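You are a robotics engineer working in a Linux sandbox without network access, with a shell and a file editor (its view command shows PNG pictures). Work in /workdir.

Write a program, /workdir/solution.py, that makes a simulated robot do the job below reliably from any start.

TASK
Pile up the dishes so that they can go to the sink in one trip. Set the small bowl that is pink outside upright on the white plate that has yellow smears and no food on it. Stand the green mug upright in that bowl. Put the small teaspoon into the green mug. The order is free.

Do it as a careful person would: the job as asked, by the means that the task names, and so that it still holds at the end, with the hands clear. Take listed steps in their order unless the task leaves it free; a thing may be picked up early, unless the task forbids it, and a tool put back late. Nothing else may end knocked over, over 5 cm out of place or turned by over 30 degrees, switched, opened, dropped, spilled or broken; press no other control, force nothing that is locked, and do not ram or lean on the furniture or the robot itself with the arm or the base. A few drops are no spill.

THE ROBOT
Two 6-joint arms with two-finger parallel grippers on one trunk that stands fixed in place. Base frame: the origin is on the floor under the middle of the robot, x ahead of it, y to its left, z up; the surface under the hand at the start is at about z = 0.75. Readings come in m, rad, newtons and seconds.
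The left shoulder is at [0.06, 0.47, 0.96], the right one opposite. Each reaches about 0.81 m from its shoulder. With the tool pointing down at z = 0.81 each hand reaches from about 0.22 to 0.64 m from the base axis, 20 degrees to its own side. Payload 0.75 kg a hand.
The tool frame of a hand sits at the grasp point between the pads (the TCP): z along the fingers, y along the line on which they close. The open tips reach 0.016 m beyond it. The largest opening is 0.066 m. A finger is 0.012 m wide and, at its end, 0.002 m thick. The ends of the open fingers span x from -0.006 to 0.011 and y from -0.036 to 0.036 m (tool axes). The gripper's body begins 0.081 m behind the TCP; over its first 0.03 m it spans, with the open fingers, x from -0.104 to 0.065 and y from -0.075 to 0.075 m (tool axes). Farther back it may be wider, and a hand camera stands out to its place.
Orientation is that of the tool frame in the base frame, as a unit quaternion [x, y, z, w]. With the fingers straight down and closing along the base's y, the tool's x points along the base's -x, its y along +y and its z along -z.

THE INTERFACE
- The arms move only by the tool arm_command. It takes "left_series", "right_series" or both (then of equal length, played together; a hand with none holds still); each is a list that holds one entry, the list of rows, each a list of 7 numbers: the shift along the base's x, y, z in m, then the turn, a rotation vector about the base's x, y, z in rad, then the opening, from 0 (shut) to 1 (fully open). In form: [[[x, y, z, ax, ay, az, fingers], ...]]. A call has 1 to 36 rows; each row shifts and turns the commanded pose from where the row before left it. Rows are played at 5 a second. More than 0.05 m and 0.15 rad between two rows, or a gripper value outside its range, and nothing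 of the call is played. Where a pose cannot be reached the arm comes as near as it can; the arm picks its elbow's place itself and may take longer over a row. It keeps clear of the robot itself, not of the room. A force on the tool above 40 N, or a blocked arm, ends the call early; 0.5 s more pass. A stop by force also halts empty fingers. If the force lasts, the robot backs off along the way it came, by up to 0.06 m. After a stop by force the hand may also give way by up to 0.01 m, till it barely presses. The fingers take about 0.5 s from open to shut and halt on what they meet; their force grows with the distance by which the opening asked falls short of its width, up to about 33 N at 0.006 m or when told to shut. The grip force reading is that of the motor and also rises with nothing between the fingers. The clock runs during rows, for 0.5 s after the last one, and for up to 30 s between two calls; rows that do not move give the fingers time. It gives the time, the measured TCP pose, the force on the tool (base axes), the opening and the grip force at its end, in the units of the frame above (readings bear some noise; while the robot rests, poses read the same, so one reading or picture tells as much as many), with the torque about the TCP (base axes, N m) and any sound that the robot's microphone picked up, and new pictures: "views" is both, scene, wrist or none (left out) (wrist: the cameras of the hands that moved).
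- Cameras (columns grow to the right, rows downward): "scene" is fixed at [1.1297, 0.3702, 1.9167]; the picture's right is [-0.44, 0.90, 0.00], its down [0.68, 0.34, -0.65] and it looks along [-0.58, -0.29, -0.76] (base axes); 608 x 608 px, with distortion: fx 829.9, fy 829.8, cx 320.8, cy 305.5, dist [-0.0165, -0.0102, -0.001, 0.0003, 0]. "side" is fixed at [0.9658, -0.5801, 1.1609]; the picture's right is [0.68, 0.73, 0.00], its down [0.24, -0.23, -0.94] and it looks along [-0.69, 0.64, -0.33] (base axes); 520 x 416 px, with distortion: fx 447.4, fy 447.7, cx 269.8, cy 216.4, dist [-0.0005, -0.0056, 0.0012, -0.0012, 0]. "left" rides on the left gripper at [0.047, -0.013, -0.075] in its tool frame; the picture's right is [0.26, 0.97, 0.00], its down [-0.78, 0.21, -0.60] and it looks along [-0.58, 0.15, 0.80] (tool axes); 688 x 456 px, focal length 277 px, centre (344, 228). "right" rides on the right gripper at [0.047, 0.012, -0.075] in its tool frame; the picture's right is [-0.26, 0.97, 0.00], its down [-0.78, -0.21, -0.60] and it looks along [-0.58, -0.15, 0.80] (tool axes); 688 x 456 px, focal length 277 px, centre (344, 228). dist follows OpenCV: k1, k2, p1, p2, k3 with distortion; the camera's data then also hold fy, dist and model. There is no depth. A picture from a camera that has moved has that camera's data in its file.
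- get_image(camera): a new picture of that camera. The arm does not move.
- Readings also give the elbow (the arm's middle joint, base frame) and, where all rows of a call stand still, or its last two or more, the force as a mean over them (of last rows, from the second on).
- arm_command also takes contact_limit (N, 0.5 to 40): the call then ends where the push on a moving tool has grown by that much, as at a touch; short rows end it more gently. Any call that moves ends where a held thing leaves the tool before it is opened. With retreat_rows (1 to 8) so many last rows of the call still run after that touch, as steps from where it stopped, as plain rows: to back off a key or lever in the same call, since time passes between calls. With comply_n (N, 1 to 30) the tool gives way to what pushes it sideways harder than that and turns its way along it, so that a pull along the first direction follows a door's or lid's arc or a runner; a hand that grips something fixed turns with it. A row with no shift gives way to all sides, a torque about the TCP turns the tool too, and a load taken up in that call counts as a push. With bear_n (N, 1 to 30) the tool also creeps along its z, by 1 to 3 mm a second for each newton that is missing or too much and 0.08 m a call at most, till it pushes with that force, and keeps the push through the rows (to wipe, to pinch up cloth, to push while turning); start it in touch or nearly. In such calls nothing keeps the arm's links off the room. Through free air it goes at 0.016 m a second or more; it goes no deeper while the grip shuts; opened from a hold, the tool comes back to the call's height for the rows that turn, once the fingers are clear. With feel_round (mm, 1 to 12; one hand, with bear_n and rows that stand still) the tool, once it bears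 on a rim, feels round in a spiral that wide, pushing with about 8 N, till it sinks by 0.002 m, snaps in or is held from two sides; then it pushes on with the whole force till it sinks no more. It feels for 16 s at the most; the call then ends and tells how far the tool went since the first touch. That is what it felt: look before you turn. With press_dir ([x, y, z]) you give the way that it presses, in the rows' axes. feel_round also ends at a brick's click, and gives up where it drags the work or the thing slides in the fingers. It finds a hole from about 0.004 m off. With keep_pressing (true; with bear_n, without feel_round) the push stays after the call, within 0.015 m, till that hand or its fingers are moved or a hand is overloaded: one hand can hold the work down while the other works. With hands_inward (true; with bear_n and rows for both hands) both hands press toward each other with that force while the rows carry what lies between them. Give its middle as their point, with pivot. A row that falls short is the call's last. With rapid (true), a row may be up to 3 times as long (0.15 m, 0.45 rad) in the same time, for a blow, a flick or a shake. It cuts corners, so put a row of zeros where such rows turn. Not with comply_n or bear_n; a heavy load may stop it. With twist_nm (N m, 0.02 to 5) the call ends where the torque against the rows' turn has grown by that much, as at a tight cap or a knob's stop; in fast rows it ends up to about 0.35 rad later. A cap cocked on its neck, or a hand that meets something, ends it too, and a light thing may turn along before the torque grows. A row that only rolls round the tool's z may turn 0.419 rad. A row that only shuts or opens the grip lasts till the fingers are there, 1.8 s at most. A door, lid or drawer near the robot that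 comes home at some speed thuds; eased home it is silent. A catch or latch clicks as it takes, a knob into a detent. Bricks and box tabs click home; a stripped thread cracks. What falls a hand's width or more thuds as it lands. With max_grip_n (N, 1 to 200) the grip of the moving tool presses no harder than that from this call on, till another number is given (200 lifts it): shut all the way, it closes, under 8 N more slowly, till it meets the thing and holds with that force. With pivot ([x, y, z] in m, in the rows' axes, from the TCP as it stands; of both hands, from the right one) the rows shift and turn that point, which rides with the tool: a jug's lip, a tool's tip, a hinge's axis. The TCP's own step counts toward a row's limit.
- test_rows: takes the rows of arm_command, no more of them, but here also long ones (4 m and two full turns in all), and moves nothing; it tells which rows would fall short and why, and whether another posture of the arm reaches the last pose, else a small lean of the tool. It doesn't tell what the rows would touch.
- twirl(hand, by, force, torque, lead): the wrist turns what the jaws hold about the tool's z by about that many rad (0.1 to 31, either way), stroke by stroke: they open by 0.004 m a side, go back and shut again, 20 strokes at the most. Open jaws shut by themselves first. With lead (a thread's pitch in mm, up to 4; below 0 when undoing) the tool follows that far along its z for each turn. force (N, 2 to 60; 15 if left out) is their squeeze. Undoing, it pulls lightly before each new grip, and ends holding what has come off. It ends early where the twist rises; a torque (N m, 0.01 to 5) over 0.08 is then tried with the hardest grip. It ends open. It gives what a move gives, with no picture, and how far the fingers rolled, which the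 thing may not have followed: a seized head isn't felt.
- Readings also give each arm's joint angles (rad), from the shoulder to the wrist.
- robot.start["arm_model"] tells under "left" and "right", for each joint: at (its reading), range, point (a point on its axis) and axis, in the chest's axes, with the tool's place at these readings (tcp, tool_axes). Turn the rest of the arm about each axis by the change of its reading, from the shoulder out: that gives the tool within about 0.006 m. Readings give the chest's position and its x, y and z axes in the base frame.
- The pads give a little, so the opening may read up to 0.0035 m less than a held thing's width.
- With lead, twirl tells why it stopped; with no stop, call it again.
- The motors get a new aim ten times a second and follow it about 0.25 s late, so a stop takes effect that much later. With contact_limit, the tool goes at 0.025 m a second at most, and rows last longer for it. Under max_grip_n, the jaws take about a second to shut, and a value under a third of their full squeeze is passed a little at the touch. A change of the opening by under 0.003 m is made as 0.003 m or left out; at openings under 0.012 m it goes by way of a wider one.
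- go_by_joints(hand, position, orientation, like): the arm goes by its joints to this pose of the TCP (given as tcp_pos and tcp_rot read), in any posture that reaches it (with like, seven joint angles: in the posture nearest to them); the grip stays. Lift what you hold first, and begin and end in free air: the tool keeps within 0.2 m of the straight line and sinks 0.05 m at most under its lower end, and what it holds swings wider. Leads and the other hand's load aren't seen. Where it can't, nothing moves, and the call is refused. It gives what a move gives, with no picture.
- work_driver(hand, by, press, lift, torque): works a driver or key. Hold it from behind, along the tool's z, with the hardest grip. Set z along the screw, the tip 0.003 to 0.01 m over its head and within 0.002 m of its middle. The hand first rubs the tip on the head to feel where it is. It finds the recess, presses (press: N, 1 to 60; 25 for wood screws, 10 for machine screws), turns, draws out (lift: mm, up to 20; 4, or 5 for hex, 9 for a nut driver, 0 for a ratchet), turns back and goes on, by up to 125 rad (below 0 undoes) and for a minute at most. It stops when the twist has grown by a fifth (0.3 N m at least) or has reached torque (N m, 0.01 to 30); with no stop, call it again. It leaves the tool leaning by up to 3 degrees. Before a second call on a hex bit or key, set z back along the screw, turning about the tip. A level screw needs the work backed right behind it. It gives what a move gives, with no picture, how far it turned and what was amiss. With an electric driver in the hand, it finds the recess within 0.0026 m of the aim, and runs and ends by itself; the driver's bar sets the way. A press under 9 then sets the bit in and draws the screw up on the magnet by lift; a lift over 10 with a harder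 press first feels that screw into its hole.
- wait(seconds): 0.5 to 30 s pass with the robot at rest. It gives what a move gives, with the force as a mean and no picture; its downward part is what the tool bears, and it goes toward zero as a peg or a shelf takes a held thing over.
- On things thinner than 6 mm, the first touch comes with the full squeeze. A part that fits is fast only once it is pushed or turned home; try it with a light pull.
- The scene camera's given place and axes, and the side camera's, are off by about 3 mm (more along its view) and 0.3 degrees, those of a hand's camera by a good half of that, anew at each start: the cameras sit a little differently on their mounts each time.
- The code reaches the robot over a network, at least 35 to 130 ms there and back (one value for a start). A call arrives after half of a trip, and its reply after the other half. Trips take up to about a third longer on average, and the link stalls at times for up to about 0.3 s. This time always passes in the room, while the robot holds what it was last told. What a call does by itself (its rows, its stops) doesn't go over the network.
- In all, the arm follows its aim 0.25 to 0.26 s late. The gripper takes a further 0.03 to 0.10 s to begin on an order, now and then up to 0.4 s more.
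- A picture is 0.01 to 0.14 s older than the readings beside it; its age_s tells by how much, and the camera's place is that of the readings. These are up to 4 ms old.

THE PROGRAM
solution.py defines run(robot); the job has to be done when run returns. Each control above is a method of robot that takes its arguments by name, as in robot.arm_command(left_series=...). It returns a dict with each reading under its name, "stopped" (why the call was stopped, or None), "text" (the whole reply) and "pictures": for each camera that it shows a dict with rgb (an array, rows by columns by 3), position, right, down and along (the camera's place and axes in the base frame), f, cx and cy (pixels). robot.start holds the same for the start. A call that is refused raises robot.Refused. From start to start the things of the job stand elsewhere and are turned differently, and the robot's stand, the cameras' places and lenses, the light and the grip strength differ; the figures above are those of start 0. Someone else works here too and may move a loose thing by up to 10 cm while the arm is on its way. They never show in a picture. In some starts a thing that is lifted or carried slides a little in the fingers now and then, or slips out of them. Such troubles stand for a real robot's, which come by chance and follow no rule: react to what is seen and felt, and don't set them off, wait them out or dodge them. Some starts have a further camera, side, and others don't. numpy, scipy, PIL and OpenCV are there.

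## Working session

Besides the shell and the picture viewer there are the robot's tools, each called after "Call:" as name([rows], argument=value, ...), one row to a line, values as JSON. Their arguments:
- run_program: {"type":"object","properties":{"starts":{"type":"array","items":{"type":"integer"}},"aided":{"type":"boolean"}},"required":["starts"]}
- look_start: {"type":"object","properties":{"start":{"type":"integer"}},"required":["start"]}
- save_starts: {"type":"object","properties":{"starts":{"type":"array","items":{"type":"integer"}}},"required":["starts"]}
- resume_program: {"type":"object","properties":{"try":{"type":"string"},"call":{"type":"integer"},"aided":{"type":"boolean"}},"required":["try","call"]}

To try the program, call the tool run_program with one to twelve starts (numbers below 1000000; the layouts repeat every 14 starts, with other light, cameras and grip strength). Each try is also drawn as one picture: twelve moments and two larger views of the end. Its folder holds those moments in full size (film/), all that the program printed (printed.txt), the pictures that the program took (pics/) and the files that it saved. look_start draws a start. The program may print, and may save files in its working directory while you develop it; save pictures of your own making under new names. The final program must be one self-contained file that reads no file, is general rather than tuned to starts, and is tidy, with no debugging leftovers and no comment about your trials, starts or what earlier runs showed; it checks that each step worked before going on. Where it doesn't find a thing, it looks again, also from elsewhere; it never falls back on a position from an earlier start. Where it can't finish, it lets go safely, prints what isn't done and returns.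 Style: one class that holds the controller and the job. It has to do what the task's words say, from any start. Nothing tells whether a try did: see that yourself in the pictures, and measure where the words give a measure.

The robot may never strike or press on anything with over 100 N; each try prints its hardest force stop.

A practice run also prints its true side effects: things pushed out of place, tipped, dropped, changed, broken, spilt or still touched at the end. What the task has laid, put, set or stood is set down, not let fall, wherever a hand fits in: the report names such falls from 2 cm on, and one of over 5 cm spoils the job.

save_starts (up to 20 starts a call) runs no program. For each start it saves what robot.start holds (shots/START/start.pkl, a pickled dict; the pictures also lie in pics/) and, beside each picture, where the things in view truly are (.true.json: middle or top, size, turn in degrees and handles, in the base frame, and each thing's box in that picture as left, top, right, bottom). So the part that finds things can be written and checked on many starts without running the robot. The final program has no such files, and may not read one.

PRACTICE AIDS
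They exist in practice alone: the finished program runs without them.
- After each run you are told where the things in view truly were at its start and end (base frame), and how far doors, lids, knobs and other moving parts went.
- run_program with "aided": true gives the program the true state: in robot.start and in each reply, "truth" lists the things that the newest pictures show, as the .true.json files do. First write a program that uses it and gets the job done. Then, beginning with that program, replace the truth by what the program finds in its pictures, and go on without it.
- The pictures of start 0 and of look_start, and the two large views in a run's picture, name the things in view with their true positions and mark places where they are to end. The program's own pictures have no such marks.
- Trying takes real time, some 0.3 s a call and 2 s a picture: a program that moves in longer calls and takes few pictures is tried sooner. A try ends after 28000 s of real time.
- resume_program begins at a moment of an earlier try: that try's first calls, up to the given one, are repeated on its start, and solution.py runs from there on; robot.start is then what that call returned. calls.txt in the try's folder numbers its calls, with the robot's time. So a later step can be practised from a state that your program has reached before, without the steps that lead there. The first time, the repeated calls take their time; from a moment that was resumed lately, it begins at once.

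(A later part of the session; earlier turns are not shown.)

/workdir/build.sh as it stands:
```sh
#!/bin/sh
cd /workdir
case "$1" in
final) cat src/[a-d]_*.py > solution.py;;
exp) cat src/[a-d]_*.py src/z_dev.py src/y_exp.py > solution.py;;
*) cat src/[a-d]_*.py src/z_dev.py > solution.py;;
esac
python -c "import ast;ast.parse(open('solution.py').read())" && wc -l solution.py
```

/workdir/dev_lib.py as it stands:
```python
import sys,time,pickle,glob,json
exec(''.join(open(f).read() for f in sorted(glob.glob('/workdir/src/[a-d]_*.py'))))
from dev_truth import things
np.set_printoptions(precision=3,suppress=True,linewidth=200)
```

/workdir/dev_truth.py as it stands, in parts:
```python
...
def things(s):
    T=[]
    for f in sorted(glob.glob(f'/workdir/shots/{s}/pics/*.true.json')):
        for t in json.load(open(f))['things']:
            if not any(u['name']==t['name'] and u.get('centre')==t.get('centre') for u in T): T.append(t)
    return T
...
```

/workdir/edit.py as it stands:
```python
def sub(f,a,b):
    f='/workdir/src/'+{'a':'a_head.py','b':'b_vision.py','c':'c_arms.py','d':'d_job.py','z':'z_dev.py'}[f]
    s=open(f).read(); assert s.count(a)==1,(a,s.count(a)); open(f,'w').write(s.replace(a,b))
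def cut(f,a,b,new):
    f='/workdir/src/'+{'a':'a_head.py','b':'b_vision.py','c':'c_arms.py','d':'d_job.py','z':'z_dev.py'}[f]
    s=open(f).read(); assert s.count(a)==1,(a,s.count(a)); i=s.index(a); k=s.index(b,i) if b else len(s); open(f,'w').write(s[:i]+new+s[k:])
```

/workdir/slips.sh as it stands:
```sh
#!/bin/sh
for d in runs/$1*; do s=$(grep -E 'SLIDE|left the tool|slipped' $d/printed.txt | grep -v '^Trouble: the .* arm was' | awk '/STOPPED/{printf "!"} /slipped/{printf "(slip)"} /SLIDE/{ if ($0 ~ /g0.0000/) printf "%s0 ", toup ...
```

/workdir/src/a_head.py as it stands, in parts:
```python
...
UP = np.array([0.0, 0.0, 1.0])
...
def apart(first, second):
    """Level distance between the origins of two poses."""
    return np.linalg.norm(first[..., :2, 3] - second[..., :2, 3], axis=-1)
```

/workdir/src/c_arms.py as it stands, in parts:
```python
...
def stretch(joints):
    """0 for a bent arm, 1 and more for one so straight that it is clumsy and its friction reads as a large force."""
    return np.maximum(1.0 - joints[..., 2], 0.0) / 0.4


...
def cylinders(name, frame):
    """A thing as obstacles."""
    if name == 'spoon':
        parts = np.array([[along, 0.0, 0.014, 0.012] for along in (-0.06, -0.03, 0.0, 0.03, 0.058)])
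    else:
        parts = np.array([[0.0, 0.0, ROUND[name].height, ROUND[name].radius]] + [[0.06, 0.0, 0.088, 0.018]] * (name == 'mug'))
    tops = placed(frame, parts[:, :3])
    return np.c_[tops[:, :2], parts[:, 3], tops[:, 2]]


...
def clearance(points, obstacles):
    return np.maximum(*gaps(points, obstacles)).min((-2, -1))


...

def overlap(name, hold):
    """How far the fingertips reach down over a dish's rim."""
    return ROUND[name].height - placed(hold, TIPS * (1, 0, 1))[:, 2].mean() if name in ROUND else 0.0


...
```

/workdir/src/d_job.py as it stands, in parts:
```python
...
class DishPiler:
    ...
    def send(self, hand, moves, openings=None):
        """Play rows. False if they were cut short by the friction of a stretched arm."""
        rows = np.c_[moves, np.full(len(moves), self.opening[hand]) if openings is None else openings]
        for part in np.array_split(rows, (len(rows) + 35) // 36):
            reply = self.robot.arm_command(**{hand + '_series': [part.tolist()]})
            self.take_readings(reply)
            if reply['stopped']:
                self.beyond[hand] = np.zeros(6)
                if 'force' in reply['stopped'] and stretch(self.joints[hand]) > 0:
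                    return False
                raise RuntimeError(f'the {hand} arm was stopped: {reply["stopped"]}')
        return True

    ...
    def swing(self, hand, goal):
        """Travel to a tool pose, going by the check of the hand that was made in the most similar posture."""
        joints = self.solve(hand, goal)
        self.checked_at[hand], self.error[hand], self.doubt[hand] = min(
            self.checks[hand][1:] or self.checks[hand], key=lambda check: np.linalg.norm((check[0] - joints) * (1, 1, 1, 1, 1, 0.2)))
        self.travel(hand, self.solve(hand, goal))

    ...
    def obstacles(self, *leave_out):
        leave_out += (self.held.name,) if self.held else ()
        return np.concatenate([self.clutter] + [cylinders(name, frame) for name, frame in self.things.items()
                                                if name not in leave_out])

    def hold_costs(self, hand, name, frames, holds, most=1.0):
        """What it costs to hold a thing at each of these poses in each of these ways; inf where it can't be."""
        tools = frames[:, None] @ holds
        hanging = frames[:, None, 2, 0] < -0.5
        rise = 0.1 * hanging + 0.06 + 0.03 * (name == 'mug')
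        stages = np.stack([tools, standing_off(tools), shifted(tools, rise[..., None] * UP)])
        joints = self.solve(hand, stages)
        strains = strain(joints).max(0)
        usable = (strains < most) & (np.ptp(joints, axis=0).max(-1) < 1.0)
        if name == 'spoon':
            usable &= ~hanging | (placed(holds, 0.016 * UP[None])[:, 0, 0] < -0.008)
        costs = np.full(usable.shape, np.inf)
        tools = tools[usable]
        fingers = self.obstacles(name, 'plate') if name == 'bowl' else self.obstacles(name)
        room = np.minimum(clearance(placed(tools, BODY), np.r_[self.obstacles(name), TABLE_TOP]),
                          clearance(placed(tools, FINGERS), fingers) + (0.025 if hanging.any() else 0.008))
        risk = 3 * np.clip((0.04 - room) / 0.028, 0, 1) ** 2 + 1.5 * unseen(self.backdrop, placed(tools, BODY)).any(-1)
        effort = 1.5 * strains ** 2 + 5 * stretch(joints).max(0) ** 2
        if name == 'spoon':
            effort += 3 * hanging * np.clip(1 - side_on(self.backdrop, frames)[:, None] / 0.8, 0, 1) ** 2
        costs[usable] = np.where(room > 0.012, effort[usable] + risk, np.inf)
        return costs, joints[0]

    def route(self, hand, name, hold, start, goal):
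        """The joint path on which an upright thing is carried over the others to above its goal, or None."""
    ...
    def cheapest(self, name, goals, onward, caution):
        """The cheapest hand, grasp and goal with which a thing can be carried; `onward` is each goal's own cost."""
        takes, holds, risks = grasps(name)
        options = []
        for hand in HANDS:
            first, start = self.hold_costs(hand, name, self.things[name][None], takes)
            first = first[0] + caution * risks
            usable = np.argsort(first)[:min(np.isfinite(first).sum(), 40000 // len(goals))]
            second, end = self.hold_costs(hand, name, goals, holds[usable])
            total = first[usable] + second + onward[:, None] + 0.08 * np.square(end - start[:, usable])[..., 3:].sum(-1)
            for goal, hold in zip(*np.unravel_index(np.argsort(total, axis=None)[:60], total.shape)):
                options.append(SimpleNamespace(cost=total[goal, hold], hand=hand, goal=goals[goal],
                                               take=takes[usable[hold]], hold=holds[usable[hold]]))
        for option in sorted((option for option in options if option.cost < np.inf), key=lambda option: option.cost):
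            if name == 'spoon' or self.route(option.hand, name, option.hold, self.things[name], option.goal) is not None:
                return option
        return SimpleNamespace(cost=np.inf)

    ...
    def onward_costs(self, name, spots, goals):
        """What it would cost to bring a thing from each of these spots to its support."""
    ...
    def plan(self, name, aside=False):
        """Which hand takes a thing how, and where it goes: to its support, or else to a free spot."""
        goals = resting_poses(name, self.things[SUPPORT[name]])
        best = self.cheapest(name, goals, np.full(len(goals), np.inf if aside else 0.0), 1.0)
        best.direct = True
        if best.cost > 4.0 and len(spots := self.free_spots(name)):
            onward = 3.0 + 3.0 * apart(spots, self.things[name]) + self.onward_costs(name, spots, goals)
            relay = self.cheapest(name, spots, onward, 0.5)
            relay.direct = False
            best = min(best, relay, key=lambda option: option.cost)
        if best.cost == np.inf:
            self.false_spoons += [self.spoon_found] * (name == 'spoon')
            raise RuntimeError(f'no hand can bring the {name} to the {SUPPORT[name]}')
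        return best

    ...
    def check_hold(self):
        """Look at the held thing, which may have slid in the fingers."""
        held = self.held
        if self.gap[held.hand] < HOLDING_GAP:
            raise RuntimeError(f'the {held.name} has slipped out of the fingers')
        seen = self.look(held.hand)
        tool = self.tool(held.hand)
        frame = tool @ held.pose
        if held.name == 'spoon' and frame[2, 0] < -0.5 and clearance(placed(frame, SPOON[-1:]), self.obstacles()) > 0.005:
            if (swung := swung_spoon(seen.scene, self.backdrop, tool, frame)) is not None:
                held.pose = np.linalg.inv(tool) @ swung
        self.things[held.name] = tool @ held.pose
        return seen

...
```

```bash
cd /workdir; cat > /tmp/e2.py <<'E'
import sys; sys.path.insert(0,'/workdir')
from edit import *
sub('d',"""        for part in np.array_split(rows, (len(rows) + 35) // 36):
            reply =""","""        for part in np.array_split(rows, (len(rows) + 35) // 36):
            before = self.joints[hand]
            reply =""")
sub('d',"if 'force' in reply['stopped'] and stretch(self.joints[hand]) > 0:","if 'force' in reply['stopped'] and stretch(before) + stretch(self.joints[hand]) > 0:")
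sub('c',"def overlap(name, hold):",'''def hangs(frames):
    """Whether a spoon at these poses has its head down."""
    return frames[..., 2, 0] < -0.5


def overlap(name, hold):''')
sub('d',"hanging = frames[:, None, 2, 0] < -0.5","hanging = hangs(frames)[:, None]")
sub('d',"if held.name == 'spoon' and frame[2, 0] < -0.5 and clearance","if held.name == 'spoon' and hangs(frame) and clearance")
sub('d',"if name == 'spoon' or self.route(option.hand","if hangs(option.goal) or self.route(option.hand")
sub('d',"""            if name == 'spoon':
                self.swing(hand, above @ hold)""","""            if hangs(above) or hangs(self.things[name]):
                self.swing(hand, above @ hold)""")
sub('d',"""            onward = 3.0 + 3.0 * apart(spots, self.things[name]) + self.onward_costs(name, spots, goals)
            relay = self.cheapest(name, spots, onward, 0.5)
""","""            ways = np.linspace(self.things[name][:3, 3], spots[:, :3, 3], 12, axis=1)
            over_others = np.clip(1 - clearance(ways - UP, self.obstacles(name)) / 0.05, 0, 2)
            onward = 3.0 + 3.0 * apart(spots, self.things[name]) + over_others + self.onward_costs(name, spots, goals)
            relay = self.cheapest(name, spots, onward, 0.5)
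""")
E
python /tmp/e2.py; ./build.sh; cat dev_plan.py; python dev_plan.py 0 1 2 3 4 5 6 7 8 9 10 11 12 13
```

```text
1652 solution.py
from dev_lib import *
class R: pass
print(forward('right',PARKED))
for s in map(int,sys.argv[1:]):
    r=R(); r.start=pickle.load(open(f'shots/{s}/start.pkl','rb'))
    r.get_image=lambda camera: r.start
    j=DishPiler(r); j.park=lambda h:None; t0=time.time(); j.survey(); t1=time.time()
    for h in HANDS: seen=j.look(h); 0 and print(s,h,seen.in_wrist,j.error[h][:3]*1000,np.degrees(j.error[h][3:]))
    t2=time.time(); print(s,end='')
    for n in ('bowl','mug','spoon'):
        for k in range(3):
            try: p=j.plan(n)
            except RuntimeError as e: print('  ',e); break
            a=j.things[n]@p.take; b=p.goal@p.hold
            print('  ',n,p.hand,'%.2f'%p.cost,'direct' if p.direct else 'RELAY %s'%p.goal[:2,3],'tilt %.0f %.0f'%(180-tilt_of(a),180-tilt_of(b)),'elbow %.2f %.2f'%(j.solve(p.hand,a)[2],j.solve(p.hand,b)[2]),'along %.0f skew %.0f' % (1000 * placed(p.hold, 0.016 * UP[None])[0, 0], np.degrees(turn_between(p.hold, p.take)[2])) if n=='spoon' else '')
            j.things[n]=p.goal
            if p.direct: break
    pass
import resource; print('MB',resource.getrusage(0).ru_maxrss//1024)
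[[-1.     0.     0.002  0.25 ]
 [ 0.     1.     0.    -0.47 ]
 [-0.002  0.    -1.     1.098]
 [ 0.     0.     0.     1.   ]]
0   bowl left 0.06 direct tilt 20 20 elbow 2.01 1.57 
   mug left 1.65 direct tilt 30 30 elbow 1.13 1.55 
   spoon right 8.31 RELAY [ 0.52 -0.2 ] tilt 36 36 elbow 0.81 1.45 along -5 skew -15
   spoon right 1.47 direct tilt 0 72 elbow 1.01 1.56 along -33 skew 0
1   bowl right 0.07 direct tilt 20 20 elbow 1.12 2.07 
   mug right 3.18 direct tilt 40 40 elbow 0.97 2.15 
   spoon right 0.69 direct tilt 18 54 elbow 1.07 1.52 along -33 skew 0
2   bowl right 0.02 direct tilt 20 20 elbow 1.15 2.19 
   mug right 1.82 direct tilt 30 30 elbow 1.07 2.37 
   spoon right 6.14 RELAY [ 0.47 -0.1 ] tilt 36 36 elbow 0.93 1.21 along -24 skew 15
   spoon right 0.79 direct tilt 0 72 elbow 1.01 1.98 along -33 skew 0
3   bowl left 0.23 direct tilt 20 20 elbow 2.30 1.05 
   mug left 3.09 direct tilt 40 40 elbow 1.27 1.04 
   spoon right 6.37 RELAY [ 0.47 -0.3 ] tilt 27 27 elbow 0.86 1.75 along -24 skew 0
   spoon right 1.39 direct tilt 0 72 elbow 1.67 2.16 along -33 skew -15
4   bowl left 0.01 direct tilt 20 20 elbow 1.80 1.10 
   mug left 1.64 direct tilt 30 30 elbow 1.18 1.57 
   spoon right 5.34 RELAY [ 0.47 -0.2 ] tilt 18 18 elbow 0.92 1.69 along -5 skew 0
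   spoon right 1.18 direct tilt 9 63 elbow 1.06 1.44 along -33 skew 0
5   bowl left 0.10 direct tilt 20 20 elbow 2.09 1.05 
   mug left 1.75 direct tilt 30 30 elbow 1.73 1.11 
   spoon right 2.23 direct tilt 18 54 elbow 0.89 1.29 along -33 skew 15
6   bowl left 0.02 direct tilt 20 20 elbow 2.09 1.20 
   mug left 2.54 direct tilt 40 40 elbow 1.05 1.79 
   spoon right 5.64 RELAY [ 0.47 -0.15] tilt 36 36 elbow 0.94 1.53 along -33 skew -15
   spoon right 1.42 direct tilt 0 72 elbow 1.07 2.07 along -33 skew 0
7   bowl right 0.06 direct tilt 20 20 elbow 1.06 2.12 
   mug left 1.65 direct tilt 30 30 elbow 1.49 1.13 
   spoon right 1.29 direct tilt 27 45 elbow 0.99 2.14 along -33 skew 15
8   bowl right 0.12 direct tilt 20 20 elbow 1.13 2.26 
   mug right 6.48 direct tilt 45 45 elbow 0.85 2.28 
   spoon right 6.53 RELAY [ 0.42 -0.  ] tilt 27 27 elbow 1.16 1.22 along -33 skew -30
   spoon left 1.30 direct tilt 27 81 elbow 0.97 1.15 along -33 skew 0
9   bowl left 0.67 direct tilt 28 28 elbow 2.30 0.97 
   mug right 2.69 direct tilt 40 40 elbow 1.08 2.32 
   spoon right 0.74 direct tilt 0 72 elbow 1.09 2.04 along -33 skew 0
10   bowl right 0.02 direct tilt 20 20 elbow 1.49 2.16 
   mug right 1.11 direct tilt 0 0 elbow 1.51 2.34 
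   spoon right 1.07 direct tilt 18 54 elbow 1.05 1.91 along -33 skew -15
11   bowl left 0.02 direct tilt 20 20 elbow 1.82 1.22 
   mug left 3.54 direct tilt 40 40 elbow 0.92 1.45 
   spoon right 0.71 direct tilt 9 63 elbow 1.17 1.58 along -33 skew 0
12   bowl left 0.08 direct tilt 20 20 elbow 1.90 1.31 
   mug right 1.66 direct tilt 30 30 elbow 1.11 1.99 
   spoon right 3.07 direct tilt 36 36 elbow 0.93 1.93 along -33 skew 30
13   bowl left 0.04 direct tilt 20 20 elbow 2.22 1.25 
   mug left 1.64 direct tilt 30 30 elbow 1.13 1.34 
   spoon right 4.37 RELAY [ 0.47 -0.25] tilt 27 27 elbow 0.95 1.73 along -33 skew 0
   spoon right 1.38 direct tilt 0 72 elbow 1.47 1.86 along -33 skew 0
MB 524
```

Call:
run_program(starts=[95,96,97,98,99,100,101,102,103,104,105,106], aided=true)

```text
start 95: the program ran to its end; ended at 168 s after 113 calls; force stops 0; side effects: none; picture: runs/025_start95/film.png
truly, at the start (base frame, m): small bowl middle [0.422, 0.145, 0.781], turned 34.0 degrees; curry plate middle [0.301, -0.099, 0.764], turned 79.0 degrees; mug middle [0.643, 0.088, 0.797], turned -134.0 degrees; teaspoon middle [0.529, -0.125, 0.757], turned 50.0 degrees; toothpick holder middle [0.279, -0.261, 0.764], turned -46.0 degrees; holder cap middle [0.255, -0.284, 0.764], turned -49.0 degrees
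truly, at the end (base frame, m): small bowl middle [0.307, -0.101, 0.786], turned -4.0 degrees; curry plate middle [0.301, -0.099, 0.764], turned 79.0 degrees; mug middle [0.297, -0.106, 0.82], turned -168.0 degrees; teaspoon middle [0.329, -0.115, 0.836], turned 147.0 degrees; jug lid middle [0.482, -0.502, 0.97], turned 28.0 degrees; water jug middle [0.46, -0.514, 0.859], turned 28.0 degrees; yoghurt plate middle [0.296, -0.605, 0.764], turned -15.0 degrees; jug lid middle [0.551, -0.67, 0.997], turned 2.0 degrees; holder cap middle [0.255, -0.284, 0.764], turned -49.0 degrees; toothpick holder middle [0.279, -0.261, 0.764], turned -46.0 degrees; water jug middle [0.529, -0.671, 0.869], turned 2.0 degrees; tumbler middle [0.53, 0.395, 0.796], turned -90.0 degrees
mp W: e[5, -2, 11] r[1.4, 0.4, -0.2] g0.0013 s* (0.331 -0.115 0.957 t72)[9 4 16 T97]
101 142s look r S:bmp W: e[5, -2, 11] r[1.4, 0.4, -0.2] g0.0013 s* (0.332 -0.116 0.870 t72)[9 7 15 T96]
105 land [ 3.8  1.2  0.2 -1.9]
109 158s SURVEY m (0.317 -0.101 0.774 t10)[9 -4 3 T8] b (0.312 -0.108 0.755 t0)[5 -7 0 T0] p (0.308 -0.105 0.750 t0)[7 -6 -0 T0]
112 163s look r S:bmp W:bmp e[10, -5, 2] r[1.5, 3.6, 0.4] g0.0655 
UNDONE []
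                                                                                                                                                                                                                                                                                                                                                                                                                                                                                                                                                                                                                                                                                                                                                                                                                                                                                                                                                                                                                                                                                                                                                                                                                                                                                                                                                                                                                                                                                                                                                                                                                                                                                                                                                                                                                                                                                                                                                                                                                                                                                
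TILTS {'b': 0, 'p': 0, 'm': 8, 's': 54}
END calls 113 clock 168.2 cpu 16

start 96: the program ran to its end; ended at 177 s after 120 calls; force stops 0; side effects: none; picture: runs/025_start96/film.png
truly, at the start (base frame, m): small bowl middle [0.432, 0.154, 0.781], turned 103.0 degrees; curry plate middle [0.291, -0.086, 0.764], turned -72.0 degrees; mug middle [0.517, -0.064, 0.797], turned -84.0 degrees; teaspoon middle [0.653, -0.121, 0.757], turned -19.0 degrees; toothpick holder middle [0.279, -0.311, 0.764], turned -46.0 degrees; holder cap middle [0.255, -0.334, 0.764], turned -49.0 degrees; tumbler middle [0.53, 0.345, 0.796], turned -90.0 degrees; bread crumb middle [0.61, 0.2, 0.752], turned -90.0 degrees; bread crumb middle [0.617, 0.211, 0.752], turned 10.0 degrees
truly, at the end (base frame, m): small bowl middle [0.294, -0.091, 0.786], turned 84.0 degrees; curry plate middle [0.291, -0.086, 0.764], turned -72.0 degrees; mug middle [0.295, -0.098, 0.821], turned -73.0 degrees; teaspoon middle [0.272, -0.071, 0.844], turned -47.0 degrees; jug lid middle [0.482, -0.552, 0.97], turned 28.0 degrees; water jug middle [0.46, -0.564, 0.859], turned 28.0 degrees; holder cap middle [0.255, -0.334, 0.764], turned -49.0 degrees; toothpick holder middle [0.279, -0.311, 0.764], turned -46.0 degrees; yoghurt plate middle [0.296, -0.655, 0.764], turned -15.0 degrees; jug lid middle [0.551, -0.72, 0.997], turned 2.0 degrees; tumbler middle [0.53, 0.345, 0.796], turned -90.0 degrees
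76 0.957 t72)[7 1 10 T93]
106 148s look r S:bmp W:bmp e[8, -4, -5] r[0.9, 0.1, 0.4] g0.0014 s* (0.286 -0.076 0.867 t72)[9 2 9 T94]
109 land [3.6 1.4 0.3]
113 162s SURVEY m (0.304 -0.075 0.773 t10)[8 -1 -2 T10] b (0.300 -0.090 0.755 t0)[6 1 0 T0] p (0.298 -0.086 0.750 t0)[7 0 -0 T0]
116 168s look l S:bmp W:bmp e[3, 2, 5] r[-2.2, 1.6, 3.3] g0.0656 
119 171s look l S:bmp W:bmp e[3, 2, 5] r[-2.0, 1.4, 3.0] g0.0656 
UNDONE []
                                                                                                                                                                                                                                                                                                                                                                                                                                                                                                                                                                                                                                                                                                                                                                                                                                                                                                                                                                                                                                                                                                                                                                                                                                                                                                                                                                                                                                                                                                                                                                                                                                                                                                                                                                                                                                                                                                                                                                                                                                                       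                         
TILTS {'b': 0, 'p': 0, 'm': 10, 's': 91}
END calls 120 clock 177.3 cpu 17

start 97: the program ran to its end; ended at 223 s after 148 calls; force stops 0; side effects: none; picture: runs/025_start97/film.png
truly, at the start (base frame, m): small bowl middle [0.342, 0.226, 0.781], turned 90.0 degrees; curry plate middle [0.335, -0.065, 0.764], turned -178.0 degrees; mug middle [0.58, 0.105, 0.797], turned -122.0 degrees; teaspoon middle [0.625, -0.204, 0.757], turned -177.0 degrees; toothpick holder middle [0.279, -0.311, 0.764], turned -46.0 degrees; tumbler middle [0.53, 0.345, 0.796], turned -90.0 degrees; holder cap middle [0.255, -0.334, 0.764], turned -49.0 degrees
truly, at the end (base frame, m): small bowl middle [0.341, -0.068, 0.786], turned 51.0 degrees; curry plate middle [0.335, -0.065, 0.764], turned -178.0 degrees; mug middle [0.334, -0.073, 0.821], turned -152.0 degrees; teaspoon middle [0.357, -0.063, 0.839], turned 179.0 degrees; jug lid middle [0.482, -0.552, 0.97], turned 28.0 degrees; water jug middle [0.46, -0.564, 0.859], turned 28.0 degrees; holder cap middle [0.255, -0.334, 0.764], turned -49.0 degrees; toothpick holder middle [0.279, -0.311, 0.764], turned -46.0 degrees; yoghurt plate middle [0.296, -0.655, 0.764], turned -15.0 degrees; jug lid middle [0.551, -0.72, 0.997], turned 2.0 degrees; tumbler middle [0.53, 0.345, 0.796], turned -90.0 degrees
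mp W:bm e[6, -3, 1] r[-3.3, -2.2, 1.5] g0.0072 s* (0.362 -0.070 0.954 t72)[1 -1 -1 T75]
138 194s look r S:bmp W:bp e[8, -3, -1] r[-3.1, -2.2, 1.8] g0.0072 s* (0.362 -0.070 0.865 t72)[1 -3 -3 T74]
140 land [ 3.7 -0.8]
144 208s SURVEY m (0.349 -0.070 0.774 t4)[-3 -4 -0 T8] b (0.341 -0.073 0.755 t0)[-0 -5 0 T0] p (0.336 -0.070 0.750 t0)[1 -5 -0 T0]
147 216s look r S:bmp W:bmp e[7, -4, 0] r[-3.7, -1.1, 1.4] g0.0660 
UNDONE []
                                                                                                                                                                                                                                                                                                                                                                                                                                                                                                                                                                                                                                                                                                                                                                                                                                                                                                                                                                                                                                                                                                                                                                                                                                                                                                                                                                                                                                                                                                                                                                                                                                                                                                                                                                                                                                                                                                                                                                                                                                                      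                          
TILTS {'b': 0, 'p': 0, 'm': 8, 's': 62}
END calls 148 clock 222.8 cpu 20

start 98: the program ran to its end; ended at 276 s after 194 calls; force stops 0; side effects: none; picture: runs/025_start98/film.png
truly, at the start (base frame, m): small bowl middle [0.427, 0.224, 0.781], turned -115.0 degrees; curry plate middle [0.292, -0.047, 0.764], turned 93.0 degrees; mug middle [0.492, 0.008, 0.797], turned -168.0 degrees; teaspoon middle [0.644, -0.107, 0.757], turned -123.0 degrees; toothpick holder middle [0.279, -0.261, 0.764], turned -46.0 degrees; holder cap middle [0.255, -0.284, 0.764], turned -49.0 degrees; tumbler middle [0.53, 0.395, 0.796], turned -90.0 degrees
truly, at the end (base frame, m): small bowl middle [0.297, -0.042, 0.786], turned -157.0 degrees; curry plate middle [0.292, -0.047, 0.764], turned 93.0 degrees; mug middle [0.289, -0.035, 0.821], turned 144.0 degrees; teaspoon middle [0.296, -0.042, 0.837], turned -47.0 degrees; jug lid middle [0.482, -0.502, 0.97], turned 28.0 degrees; water jug middle [0.46, -0.514, 0.859], turned 28.0 degrees; yoghurt plate middle [0.296, -0.605, 0.764], turned -15.0 degrees; jug lid middle [0.551, -0.67, 0.997], turned 2.0 degrees; holder cap middle [0.255, -0.284, 0.764], turned -49.0 degrees; toothpick holder middle [0.279, -0.261, 0.764], turned -46.0 degrees; water jug middle [0.529, -0.671, 0.869], turned 2.0 degrees; tumbler middle [0.53, 0.395, 0.796], turned -90.0 degrees
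 g0.0035 m* (0.307 -0.034 0.843 t1)[-4 4 3 T1]
180 247s look r S:bmp W:bmp e[-1, 8, -4] r[2.7, -3.4, 2.0] g0.0035 m* (0.307 -0.031 0.794 t2)[-3 6 3 T1]
186 land [9.9 6.7 3.1 1.4 0.4 0.4]
190 264s SURVEY m (0.297 -0.028 0.774 t6)[-7 8 2 T2] b (0.296 -0.031 0.755 t0)[-1 11 0 T0] p (0.293 -0.037 0.750 t0)[1 10 0 T0]
193 270s look l S:bmp W:bmp e[1, 5, 3] r[0.4, 1.1, 1.3] g0.0658 m (0.297 -0.028 0.775 t6)[-7 8 2 T2]
UNDONE []
                                                                                                                                                                                                                                                                                                                                                                                                                                                                                                                                                                                                                                                                                                                                                                                                                                                                                                                                                                                                                                                                                                                                                                                                                                                                                                                                                                                                                                                                                                                                                                                                                                                                                                                                                                                                                                                                                                                                                                                                                                                      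                          
TILTS {'b': 0, 'p': 0, 'm': 2, 's': 58}
END calls 194 clock 275.9 cpu 26

start 99: the program ran to its end; ended at 167 s after 114 calls; force stops 0; side effects: none; picture: runs/025_start99/film.png
truly, at the start (base frame, m): small bowl middle [0.316, 0.138, 0.781], turned -136.0 degrees; curry plate middle [0.348, -0.159, 0.764], turned -64.0 degrees; mug middle [0.606, -0.073, 0.797], turned -130.0 degrees; teaspoon middle [0.613, -0.237, 0.757], turned -27.0 degrees; toothpick holder middle [0.279, -0.361, 0.764], turned -46.0 degrees; holder cap middle [0.254, -0.384, 0.764], turned -49.0 degrees; jug lid middle [0.482, -0.602, 0.97], turned 28.0 degrees; chicken scrap middle [0.63, -0.432, 0.765], turned -117.0 degrees; tumbler middle [0.53, 0.295, 0.796], turned -90.0 degrees
truly, at the end (base frame, m): small bowl middle [0.35, -0.149, 0.786], turned -125.0 degrees; curry plate middle [0.348, -0.159, 0.764], turned -64.0 degrees; mug middle [0.346, -0.158, 0.821], turned -107.0 degrees; teaspoon middle [0.337, -0.119, 0.844], turned -78.0 degrees; jug lid middle [0.482, -0.602, 0.97], turned 28.0 degrees; holder cap middle [0.254, -0.384, 0.764], turned -49.0 degrees; toothpick holder middle [0.279, -0.361, 0.764], turned -46.0 degrees; water jug middle [0.46, -0.614, 0.859], turned 28.0 degrees; yoghurt plate middle [0.296, -0.705, 0.764], turned -15.0 degrees; jug lid middle [0.551, -0.77, 0.997], turned 2.0 degrees
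:bmp e[6, -1, -9] r[-2.4, -3.9, 7.4] g0.0072 s* (0.349 -0.130 0.958 t72)[12 -6 4 T79]
103 144s look r S:bmp W: e[6, -1, -9] r[-2.4, -3.9, 7.4] g0.0072 s* (0.347 -0.127 0.868 t72)[13 -6 3 T79]
106 land [ 4.   0.1 -4. ]
110 157s SURVEY m (0.356 -0.142 0.774 t3)[7 -4 -0 T3] b (0.358 -0.154 0.755 t0)[8 -5 0 T0] p (0.357 -0.163 0.750 t0)[9 -4 -0 T0]
113 162s look r S:bmp W:bmp e[7, -1, -7] r[-1.3, -2.0, 5.8] g0.0660 
UNDONE []
                                                                                                                                                                                                                                                                                                                                                                                                                                                                                                                                                                                                                                                                                                                                                                                                                                                                                                                                                                                                                                                                                                                                                                                                                                                                                                                                                                                                                                                                                                                                                                                                                                                                                                                                                                                                                                                                                                                                                                                                                                                      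                          
TILTS {'b': 0, 'p': 0, 'm': 3, 's': 69}
END calls 114 clock 166.5 cpu 16

start 100: the program ran to its end; ended at 328 s after 216 calls; force stops 3, the hardest at 40 N; side effects: none; picture: runs/025_start100/film.png
truly, at the start (base frame, m): small bowl middle [0.35, 0.037, 0.781], turned 40.0 degrees; curry plate middle [0.296, -0.202, 0.764], turned 100.0 degrees; mug middle [0.467, 0.056, 0.797], turned 86.0 degrees; teaspoon middle [0.617, -0.111, 0.757], turned -156.0 degrees; toothpick holder middle [0.229, -0.361, 0.764], turned -46.0 degrees; holder cap middle [0.204, -0.384, 0.764], turned -49.0 degrees; tumbler middle [0.48, 0.295, 0.796], turned -90.0 degrees
truly, at the end (base frame, m): small bowl middle [0.302, -0.199, 0.786], turned 24.0 degrees; curry plate middle [0.296, -0.202, 0.764], turned 100.0 degrees; mug middle [0.303, -0.191, 0.821], turned 76.0 degrees; teaspoon middle [0.312, -0.21, 0.841], turned 168.0 degrees; jug lid middle [0.432, -0.602, 0.97], turned 28.0 degrees; water jug middle [0.41, -0.614, 0.859], turned 28.0 degrees; holder cap middle [0.204, -0.384, 0.764], turned -49.0 degrees; toothpick holder middle [0.229, -0.361, 0.764], turned -46.0 degrees; jug lid middle [0.501, -0.77, 0.997], turned 2.0 degrees; yoghurt plate middle [0.246, -0.705, 0.764], turned -15.0 degrees; tumbler middle [0.48, 0.295, 0.796], turned -90.0 degrees
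, 7] r[-2.8, -0.9, 6.4] g0.0070 s* (0.308 -0.202 0.959 t72)[-3 1 1 T69]
199 300s look r S:bmp W: e[-6, 14, 7] r[-2.8, -0.9, 6.4] g0.0070 s* (0.311 -0.205 0.870 t72)[-1 -0 3 T68]
208 land [10.   9.8  9.6  9.6  9.4 12.1]
212 320s SURVEY m (0.302 -0.207 0.773 t5)[1 5 -1 T3] b (0.301 -0.193 0.755 t0)[-1 6 0 T0] p (0.295 -0.196 0.750 t0)[-1 6 0 T0]
215 324s look r S:bmp W:bmp e[-4, 12, -3] r[-1.9, -2.6, 4.8] g0.0660 
UNDONE []
                                                                                                                                                                                                                                                                                                                                                                                                                                                                                                                                                                                                                                                                                                                                                                                                                                                                                                                                                                                                                                                                                                                                                                                                                                                                                                                                                                                                                                                                                                                                                                                                                                                                                                                                                                                                                                                                                                                                                                                                                                                      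                          
TILTS {'b': 0, 'p': 0, 'm': 3, 's': 64}
END calls 216 clock 328.1 cpu 27

start 101: the program ran to its end; ended at 293 s after 171 calls; force stops 1, the hardest at 40 N; side effects: none; picture: runs/025_start101/film.png
truly, at the start (base frame, m): small bowl middle [0.277, 0.179, 0.781], turned -153.0 degrees; curry plate middle [0.366, -0.136, 0.764], turned 12.0 degrees; mug middle [0.504, 0.168, 0.797], turned 166.0 degrees; teaspoon middle [0.636, -0.207, 0.757], turned -174.0 degrees; tumbler middle [0.53, 0.345, 0.796], turned -90.0 degrees; toothpick holder middle [0.279, -0.311, 0.764], turned -46.0 degrees; holder cap middle [0.255, -0.334, 0.764], turned -49.0 degrees; mug middle [0.665, 0.325, 0.797], turned 110.0 degrees
truly, at the end (base frame, m): small bowl middle [0.37, -0.135, 0.786], turned 160.0 degrees; curry plate middle [0.366, -0.136, 0.764], turned 12.0 degrees; mug middle [0.37, -0.126, 0.821], turned 76.0 degrees; teaspoon middle [0.37, -0.156, 0.84], turned 129.0 degrees; jug lid middle [0.482, -0.552, 0.97], turned 28.0 degrees; water jug middle [0.46, -0.564, 0.859], turned 28.0 degrees; holder cap middle [0.255, -0.334, 0.764], turned -49.0 degrees; toothpick holder middle [0.279, -0.311, 0.764], turned -46.0 degrees; yoghurt plate middle [0.296, -0.655, 0.764], turned -15.0 degrees; jug lid middle [0.551, -0.72, 0.997], turned 2.0 degrees; tumbler middle [0.53, 0.345, 0.796], turned -90.0 degrees
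S:bmp W:bm e[5, -2, 0] r[2.9, -1.6, -1.4] g0.0072 s* (0.368 -0.154 0.957 t72)[6 -3 0 T76]
160 265s look l S:bmp W: e[5, -2, 0] r[2.9, -1.6, -1.4] g0.0072 s* (0.368 -0.155 0.868 t72)[6 -4 -0 T76]
162 land [ 1.  -2.2]
167 283s SURVEY m (0.356 -0.144 0.773 t3)[-4 -0 -1 T5] b (0.369 -0.136 0.755 t0)[-1 -1 0 T0] p (0.366 -0.138 0.750 t0)[0 -2 -0 T0]
170 288s look r S:bmp W:bmp e[-2, 0, -1] r[-1.4, -1.3, 0.2] g0.0660 
UNDONE []
                                                                                                                                                                                                                                                                                                                                                                                                                                                                                                                                                                                                                                                                                                                                                                                                                                                                                                                                                                                                                                                                                                                                                                                                                                                                                                                                                                                                                                                                                                                                                                                                                                                                                                                                                                                                                                                                                                                                                                                                                                                      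                          
TILTS {'b': 0, 'p': 0, 'm': 5, 's': 63}
END calls 171 clock 293.2 cpu 22

start 102: the program ran to its end; ended at 391 s after 264 calls; force stops 0; side effects: none; picture: runs/025_start102/film.png
truly, at the start (base frame, m): small bowl middle [0.412, 0.218, 0.781], turned 51.0 degrees; curry plate middle [0.35, -0.026, 0.764], turned 2.0 degrees; mug middle [0.589, 0.112, 0.797], turned -91.0 degrees; teaspoon middle [0.541, -0.087, 0.757], turned -175.0 degrees; tumbler middle [0.53, 0.395, 0.796], turned -90.0 degrees; toothpick holder middle [0.279, -0.261, 0.764], turned -46.0 degrees; holder cap middle [0.254, -0.284, 0.764], turned -49.0 degrees; bread crumb middle [0.61, 0.25, 0.752], turned -90.0 degrees; mug middle [0.665, 0.375, 0.797], turned 110.0 degrees
truly, at the end (base frame, m): small bowl middle [0.354, -0.043, 0.786], turned 23.0 degrees; curry plate middle [0.35, -0.026, 0.764], turned 2.0 degrees; mug middle [0.352, -0.052, 0.822], turned -107.0 degrees; teaspoon middle [0.34, -0.029, 0.842], turned -72.0 degrees; jug lid middle [0.482, -0.502, 0.97], turned 28.0 degrees; water jug middle [0.46, -0.514, 0.859], turned 28.0 degrees; yoghurt plate middle [0.296, -0.605, 0.764], turned -15.0 degrees; jug lid middle [0.551, -0.67, 0.997], turned 2.0 degrees; holder cap middle [0.254, -0.284, 0.764], turned -49.0 degrees; toothpick holder middle [0.279, -0.261, 0.764], turned -46.0 degrees; water jug middle [0.529, -0.671, 0.869], turned 2.0 degrees; tumbler middle [0.53, 0.395, 0.796], turned -90.0 degrees
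[11, 13, 4] r[0.2, 0.6, -1.7] g0.0016 s* (0.357 -0.010 0.956 t72)[6 26 -6 T98]
251 363s look r S:bmp W: e[11, 13, 4] r[0.2, 0.6, -1.7] g0.0016 s* (0.354 -0.007 0.869 t72)[6 25 -6 T98]
256 land [ 1.   0.7 -0.9 -1. ]
260 378s SURVEY m (0.363 -0.022 0.774 t3)[-0 15 0 T2] b (0.357 -0.027 0.755 t0)[3 16 -0 T0] p (0.354 -0.009 0.750 t0)[4 17 -0 T0]
263 385s look l S:bmp W:bmp e[2, 16, -5] r[-1.1, -1.8, -3.1] g0.0659 
UNDONE []
                                                                                                                                                                                                                                                                                                                                                                                                                                                                                                                                                                                                                                                                                                                                                                                                                                                                                                                                                                                                                                                                                                                                                                                                                                                                                                                                                                                                                                                                                                                                                                                                                                                                                                                                                                                                                                                                                                                                                                                                                                                       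                         
TILTS {'b': 0, 'p': 0, 'm': 2, 's': 105}
END calls 264 clock 391.4 cpu 32

start 103: the program ran to its end; ended at 168 s after 113 calls; force stops 0; side effects: none; picture: runs/025_start103/film.png
truly, at the start (base frame, m): small bowl middle [0.389, 0.251, 0.781], turned 11.0 degrees; curry plate middle [0.382, -0.108, 0.764], turned -100.0 degrees; mug middle [0.454, 0.084, 0.797], turned -3.0 degrees; teaspoon middle [0.619, -0.108, 0.757], turned 7.0 degrees; toothpick holder middle [0.279, -0.311, 0.764], turned -46.0 degrees; tumbler middle [0.53, 0.345, 0.796], turned -90.0 degrees; holder cap middle [0.255, -0.334, 0.764], turned -49.0 degrees; bread crumb middle [0.61, 0.2, 0.752], turned -90.0 degrees; bread crumb middle [0.617, 0.211, 0.752], turned 10.0 degrees; mug middle [0.665, 0.325, 0.797], turned 110.0 degrees
truly, at the end (base frame, m): small bowl middle [0.382, -0.115, 0.786], turned -35.0 degrees; curry plate middle [0.382, -0.108, 0.764], turned -100.0 degrees; mug middle [0.389, -0.123, 0.82], turned -53.0 degrees; teaspoon middle [0.356, -0.098, 0.841], turned -41.0 degrees; jug lid middle [0.482, -0.552, 0.97], turned 28.0 degrees; water jug middle [0.46, -0.564, 0.859], turned 28.0 degrees; holder cap middle [0.255, -0.334, 0.764], turned -49.0 degrees; toothpick holder middle [0.279, -0.311, 0.764], turned -46.0 degrees; yoghurt plate middle [0.296, -0.655, 0.764], turned -15.0 degrees; jug lid middle [0.551, -0.72, 0.997], turned 2.0 degrees; water jug middle [0.529, -0.721, 0.869], turned 2.0 degrees; tumbler middle [0.53, 0.345, 0.796], turned -90.0 degrees
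:bmp W:mp e[-3, 7, -10] r[-4.1, -0.7, -1.2] g0.0070 s* (0.368 -0.101 0.957 t72)[-1 9 1 T75]
103 143s look r S:bmp W:mp e[-2, 6, -11] r[-4.1, -0.3, -1.2] g0.0070 s* (0.370 -0.101 0.867 t72)[1 8 1 T75]
105 land [ 2.7 -0.8]
109 155s SURVEY m (0.378 -0.105 0.772 t3)[1 7 1 T5] b (0.382 -0.110 0.755 t0)[-0 5 0 T0] p (0.383 -0.103 0.750 t0)[1 5 -0 T0]
112 161s look r S:bmp W:bmp e[4, 11, 0] r[-4.2, -2.1, -1.8] g0.0660 
UNDONE []
                                                                                                                                                                                                                                                                                                                                                                                                                                                                                                                                                                                                                                                                                                                                                                                                                                                                                                                                                                                                                                                                                                                                                                                                                                                                                                                                                                                                                                                                                                                                                                                                                                                                                                                                                                                                                                                                                                                                                                                                                                                      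                          
TILTS {'b': 0, 'p': 0, 'm': 5, 's': 63}
END calls 113 clock 168.1 cpu 15

start 104: the program ran to its end; ended at 216 s after 153 calls; force stops 0; side effects: none; picture: runs/025_start104/film.png
truly, at the start (base frame, m): small bowl middle [0.33, 0.241, 0.781], turned 34.0 degrees; curry plate middle [0.288, -0.006, 0.764], turned -61.0 degrees; mug middle [0.659, 0.148, 0.797], turned 59.0 degrees; teaspoon middle [0.577, -0.072, 0.757], turned -107.0 degrees; toothpick holder middle [0.279, -0.211, 0.764], turned -46.0 degrees; holder cap middle [0.255, -0.234, 0.764], turned -49.0 degrees
truly, at the end (base frame, m): small bowl middle [0.286, -0.009, 0.786], turned 20.0 degrees; curry plate middle [0.288, -0.006, 0.764], turned -61.0 degrees; mug middle [0.295, -0.005, 0.821], turned 16.0 degrees; teaspoon middle [0.272, 0.016, 0.842], turned -55.0 degrees; jug lid middle [0.482, -0.452, 0.97], turned 28.0 degrees; water jug middle [0.46, -0.464, 0.859], turned 28.0 degrees; yoghurt plate middle [0.296, -0.555, 0.764], turned -15.0 degrees; jug lid middle [0.551, -0.62, 0.997], turned 2.0 degrees; holder cap middle [0.255, -0.234, 0.764], turned -49.0 degrees; water jug middle [0.529, -0.621, 0.869], turned 2.0 degrees; tumbler middle [0.53, 0.445, 0.796], turned -90.0 degrees; toothpick holder middle [0.279, -0.211, 0.764], turned -46.0 degrees
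 S:bmp W:m e[8, -5, 4] r[1.3, -0.7, -2.6] g0.0014 s* (0.273 0.004 0.957 t72)[-3 -8 -1 T99]
143 191s look r S:bmp W: e[8, -5, 4] r[1.3, -0.7, -2.6] g0.0014 s* (0.268 0.005 0.869 t72)[-6 -7 -0 T99]
145 land [ 1.9 -2.3]
149 204s SURVEY m (0.279 -0.016 0.773 t5)[1 -2 -1 T8] b (0.288 -0.013 0.755 t0)[2 -4 -0 T0] p (0.290 -0.011 0.750 t0)[2 -5 -0 T0]
152 210s look l S:bmp W:bmp e[2, 0, -3] r[1.2, -1.8, -3.7] g0.0660 
UNDONE []
                                                                                                                                                                                                                                                                                                                                                                                                                                                                                                                                                                                                                                                                                                                                                                                                                                                                                                                                                                                                                                                                                                                                                                                                                                                                                                                                                                                                                                                                                                                                                                                                                                                                                                                                                                                                                                                                                                                                                                                                                                                       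                         
TILTS {'b': 0, 'p': 0, 'm': 8, 's': 101}
END calls 153 clock 215.9 cpu 21

start 105: the program ran to its end; ended at 200 s after 138 calls; force stops 0; side effects: none; picture: runs/025_start105/film.png
truly, at the start (base frame, m): small bowl middle [0.257, 0.155, 0.781], turned 170.0 degrees; curry plate middle [0.286, -0.118, 0.764], turned -103.0 degrees; mug middle [0.519, 0.141, 0.797], turned 76.0 degrees; teaspoon middle [0.576, -0.16, 0.757], turned -46.0 degrees; tumbler middle [0.53, 0.345, 0.796], turned -90.0 degrees; toothpick holder middle [0.279, -0.311, 0.764], turned -46.0 degrees; bread crumb middle [0.61, 0.2, 0.752], turned -90.0 degrees; holder cap middle [0.255, -0.334, 0.764], turned -49.0 degrees; mug middle [0.665, 0.325, 0.797], turned 110.0 degrees
truly, at the end (base frame, m): small bowl middle [0.291, -0.113, 0.786], turned 170.0 degrees; curry plate middle [0.286, -0.118, 0.764], turned -103.0 degrees; mug middle [0.298, -0.108, 0.821], turned 22.0 degrees; teaspoon middle [0.271, -0.095, 0.84], turned -59.0 degrees; jug lid middle [0.482, -0.552, 0.97], turned 28.0 degrees; water jug middle [0.46, -0.564, 0.859], turned 28.0 degrees; holder cap middle [0.255, -0.334, 0.764], turned -49.0 degrees; toothpick holder middle [0.279, -0.311, 0.764], turned -46.0 degrees; yoghurt plate middle [0.296, -0.655, 0.764], turned -15.0 degrees; jug lid middle [0.551, -0.72, 0.997], turned 2.0 degrees; tumbler middle [0.53, 0.345, 0.796], turned -90.0 degrees
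k r S:bmp W:bmp e[-2, 6, 8] r[1.3, 0.6, -4.5] g0.0074 s* (0.271 -0.101 0.955 t71)[-4 4 5 T73]
128 179s look r S:bmp W:bmp e[-1, 6, 5] r[0.8, -0.1, -4.7] g0.0074 s* (0.273 -0.101 0.869 t71)[-5 4 4 T73]
130 land [ 3.  -0.4]
134 190s SURVEY m (0.279 -0.115 0.774 t6)[-0 2 -1 T8] b (0.292 -0.110 0.755 t0)[1 3 0 T0] p (0.288 -0.116 0.750 t0)[2 2 0 T0]
137 195s look r S:bmp W:bmp e[-1, 5, -2] r[1.0, 2.1, -3.5] g0.0659 
UNDONE []
                                                                                                                                                                                                                                                                                                                                                                                                                                                                                                                                                                                                                                                                                                                                                                                                                                                                                                                                                                                                                                                                                                                                                                                                                                                                                                                                                                                                                                                                                                                                                                                                                                                                                                                                                                                                                                                                                                                                                                                                                                                      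                          
TILTS {'b': 0, 'p': 0, 'm': 8, 's': 58}
END calls 138 clock 199.8 cpu 20

start 106: the program ran to its end; ended at 277 s after 177 calls; force stops 0; side effects: none; picture: runs/025_start106/film.png
truly, at the start (base frame, m): small bowl middle [0.278, 0.146, 0.781], turned 94.0 degrees; curry plate middle [0.34, -0.224, 0.764], turned -120.0 degrees; mug middle [0.648, -0.099, 0.797], turned -139.0 degrees; teaspoon middle [0.621, -0.366, 0.757], turned -176.0 degrees; toothpick holder middle [0.279, -0.411, 0.764], turned -46.0 degrees; holder cap middle [0.255, -0.434, 0.764], turned -49.0 degrees; jug lid middle [0.482, -0.652, 0.97], turned 28.0 degrees; tumbler middle [0.53, 0.245, 0.796], turned -90.0 degrees; chicken scrap middle [0.63, -0.482, 0.765], turned -117.0 degrees; water jug middle [0.46, -0.664, 0.859], turned 28.0 degrees; chicken bone middle [0.645, -0.489, 0.766], turned -142.0 degrees
truly, at the end (base frame, m): small bowl middle [0.341, -0.213, 0.786], turned 76.0 degrees; curry plate middle [0.34, -0.224, 0.764], turned -120.0 degrees; mug middle [0.339, -0.221, 0.821], turned -103.0 degrees; teaspoon middle [0.325, -0.194, 0.844], turned -46.0 degrees; jug lid middle [0.482, -0.652, 0.97], turned 28.0 degrees; holder cap middle [0.255, -0.434, 0.764], turned -49.0 degrees; toothpick holder middle [0.279, -0.411, 0.764], turned -46.0 degrees; water jug middle [0.46, -0.664, 0.859], turned 28.0 degrees; yoghurt plate middle [0.296, -0.755, 0.764], turned -15.0 degrees
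p W:bm e[-9, 7, -10] r[-1.5, -2.6, 2.1] g0.0071 s* (0.328 -0.191 0.959 t72)[-1 5 -3 T74]
166 256s look r S:bmp W: e[-8, 6, -10] r[-2.3, -3.5, 2.1] g0.0071 s* (0.330 -0.191 0.869 t71)[0 6 -3 T74]
169 land [ 4.   0.7 -3.3]
173 268s SURVEY m (0.336 -0.199 0.774 t4)[-4 2 0 T3] b (0.341 -0.209 0.755 t0)[0 4 0 T0] p (0.344 -0.218 0.750 t0)[4 6 -0 T0]
176 273s look r S:bmp W:bmp e[-5, 0, -6] r[-0.7, -4.0, 3.2] g0.0660 
UNDONE []
                                                                                                                                                                                                                                                                                                                                                                                                                                                                                                                                                                                                                                                                                                                                                                                                                                                                                                                                                                                                                                                                                                                                                                                                                                                                                                                                                                                                                                                                                                                                                                                                                                                                                                                                                                                                                                                                                                                                                                                                                                                      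                          
TILTS {'b': 0, 'p': 0, 'm': 3, 's': 67}
END calls 177 clock 277.2 cpu 25
```

```bash
cd /workdir; ./slips.sh 025; for d in runs/025*; do echo "$(basename $d): $(grep SURVEY $d/printed.txt | grep -oE 'm \([^)]*\)\[[^]]*\]' | sed -E 's/m \(.* (t[0-9]+)\)\[.* (T[0-9]+)\]/\1\2/' | tr '\n' ' ') $(grep -c Trouble $d/printed.txt)"; done; grep -h Trouble runs/025*/printed.txt | cut -c1-110; cat dev_m5.py
```

```text
25:100 s s s s s s  | 25:101  | 25:102 m !S0 s s  | 25:103  | 25:104 s s  | 25:105 b !M0  | 25:106 m s  | 25:95 s  | 25:96 b b s  | 25:97  | 25:98 s s  | 25:99 s  | 
025_start100: t0T0 t0T0 t2T3 t2T3 t2T3 t5T3  1
025_start101: t0T0 t0T0 t2T5 t2T5 t2T5 t3T5  1
025_start102: t0T0 t0T0 t12T11 t4T1 t1T1 t3T1 t4T1 t3T2  1
025_start103: t0T0 t0T0 t6T5 t3T5  0
025_start104: t0T0 t0T0 t2T3 t3T3 t5T8  0
025_start105: t0T0 t0T0 t0T0 t5T5 t6T8  1
025_start106: t0T0 t0T0 t0T0 t5T3 t3T3 t3T3 t4T3  2
025_start95: t0T0 t0T0 t2T2 t10T8  0
025_start96: t0T0 t0T0 t4T6 t10T10  0
025_start97: t0T0 t0T0 t4T8 t5T8 t4T8  0
025_start98: t0T0 t0T0 t5T6 t4T6 t17T12 t6T2  0
025_start99: t0T0 t0T0 t4T3 t3T3  0
Trouble: the spoon does not come to rest above its place
Trouble: the left arm was stopped: stopped in row 4 (left hand): the force on the tool passed its limit at 40 
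Trouble: the right arm was stopped: stopped in row 6 (right hand): the held thing left the tool; the commanded
Trouble: the left arm was stopped: stopped in row 12 (left hand): the held thing left the tool; the commanded 
Trouble: the fingers do not get round the mug
Trouble: the spoon is not where it was
from dev_m3 import *
from multiprocessing import Pool
def all_cases(minrun):
    for d in sorted(glob.glob('runs/*/log.pkl')):
        tag=d.split('/')[1]
        if int(tag[:3])<minrun: continue
        R=Run(tag)
        for i,sn in enumerate(R.looks):
            kind,hand,n,before,after,T=sn
            if kind!='look' or 'mug' not in T or 'bowl' not in T or (before['held'] and before['held'].name=='mug'): continue
            if np.hypot(*np.subtract(T['mug']['centre'],T['bowl']['centre'])[:2])>0.04 or T['mug']['tilt']>30: continue
            yield tag,i
def one(c):
    tag,i=c; R=Run(tag); sn=R.looks[i]; kind,hand,n,before,after,T=sn
    j=R.job(before); j.robot=Rob(R.pics(sn))
    if 'mug' not in j.things: return None
    t0=tilt_of(j.things['mug']); p0=placed(j.things['mug'],np.array([[0,0,.095]]))[0]
    try: j.look(hand)
    except Exception as e: return None
    d=np.linalg.norm(j.tool(hand)[:3,3]-p0)
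    return tag,n,T['mug']['tilt'],t0,tilt_of(j.things['mug']),1000*np.linalg.norm(placed(j.things['mug'],np.array([[0,0,.095]]))[0]-p0),d
if __name__=='__main__':
    with Pool(4) as p: out=[o for o in p.map(one,list(all_cases(int(sys.argv[1])))) if o]
    e=np.array([o[4]-o[2] for o in out]); print(len(out),'rms %.2f'%np.sqrt(np.mean(e**2)),'mean %.2f'%e.mean(),'n>4',(abs(e)>4).sum(), 'jumps>6mm',sum(o[5]>6 for o in out))
    for o in out:
        if abs(o[4]-o[2])>4.5 or o[5]>7: print('%s %d T%d before %.0f after %.0f rim moved %.0f dist %.2f'%o)
```

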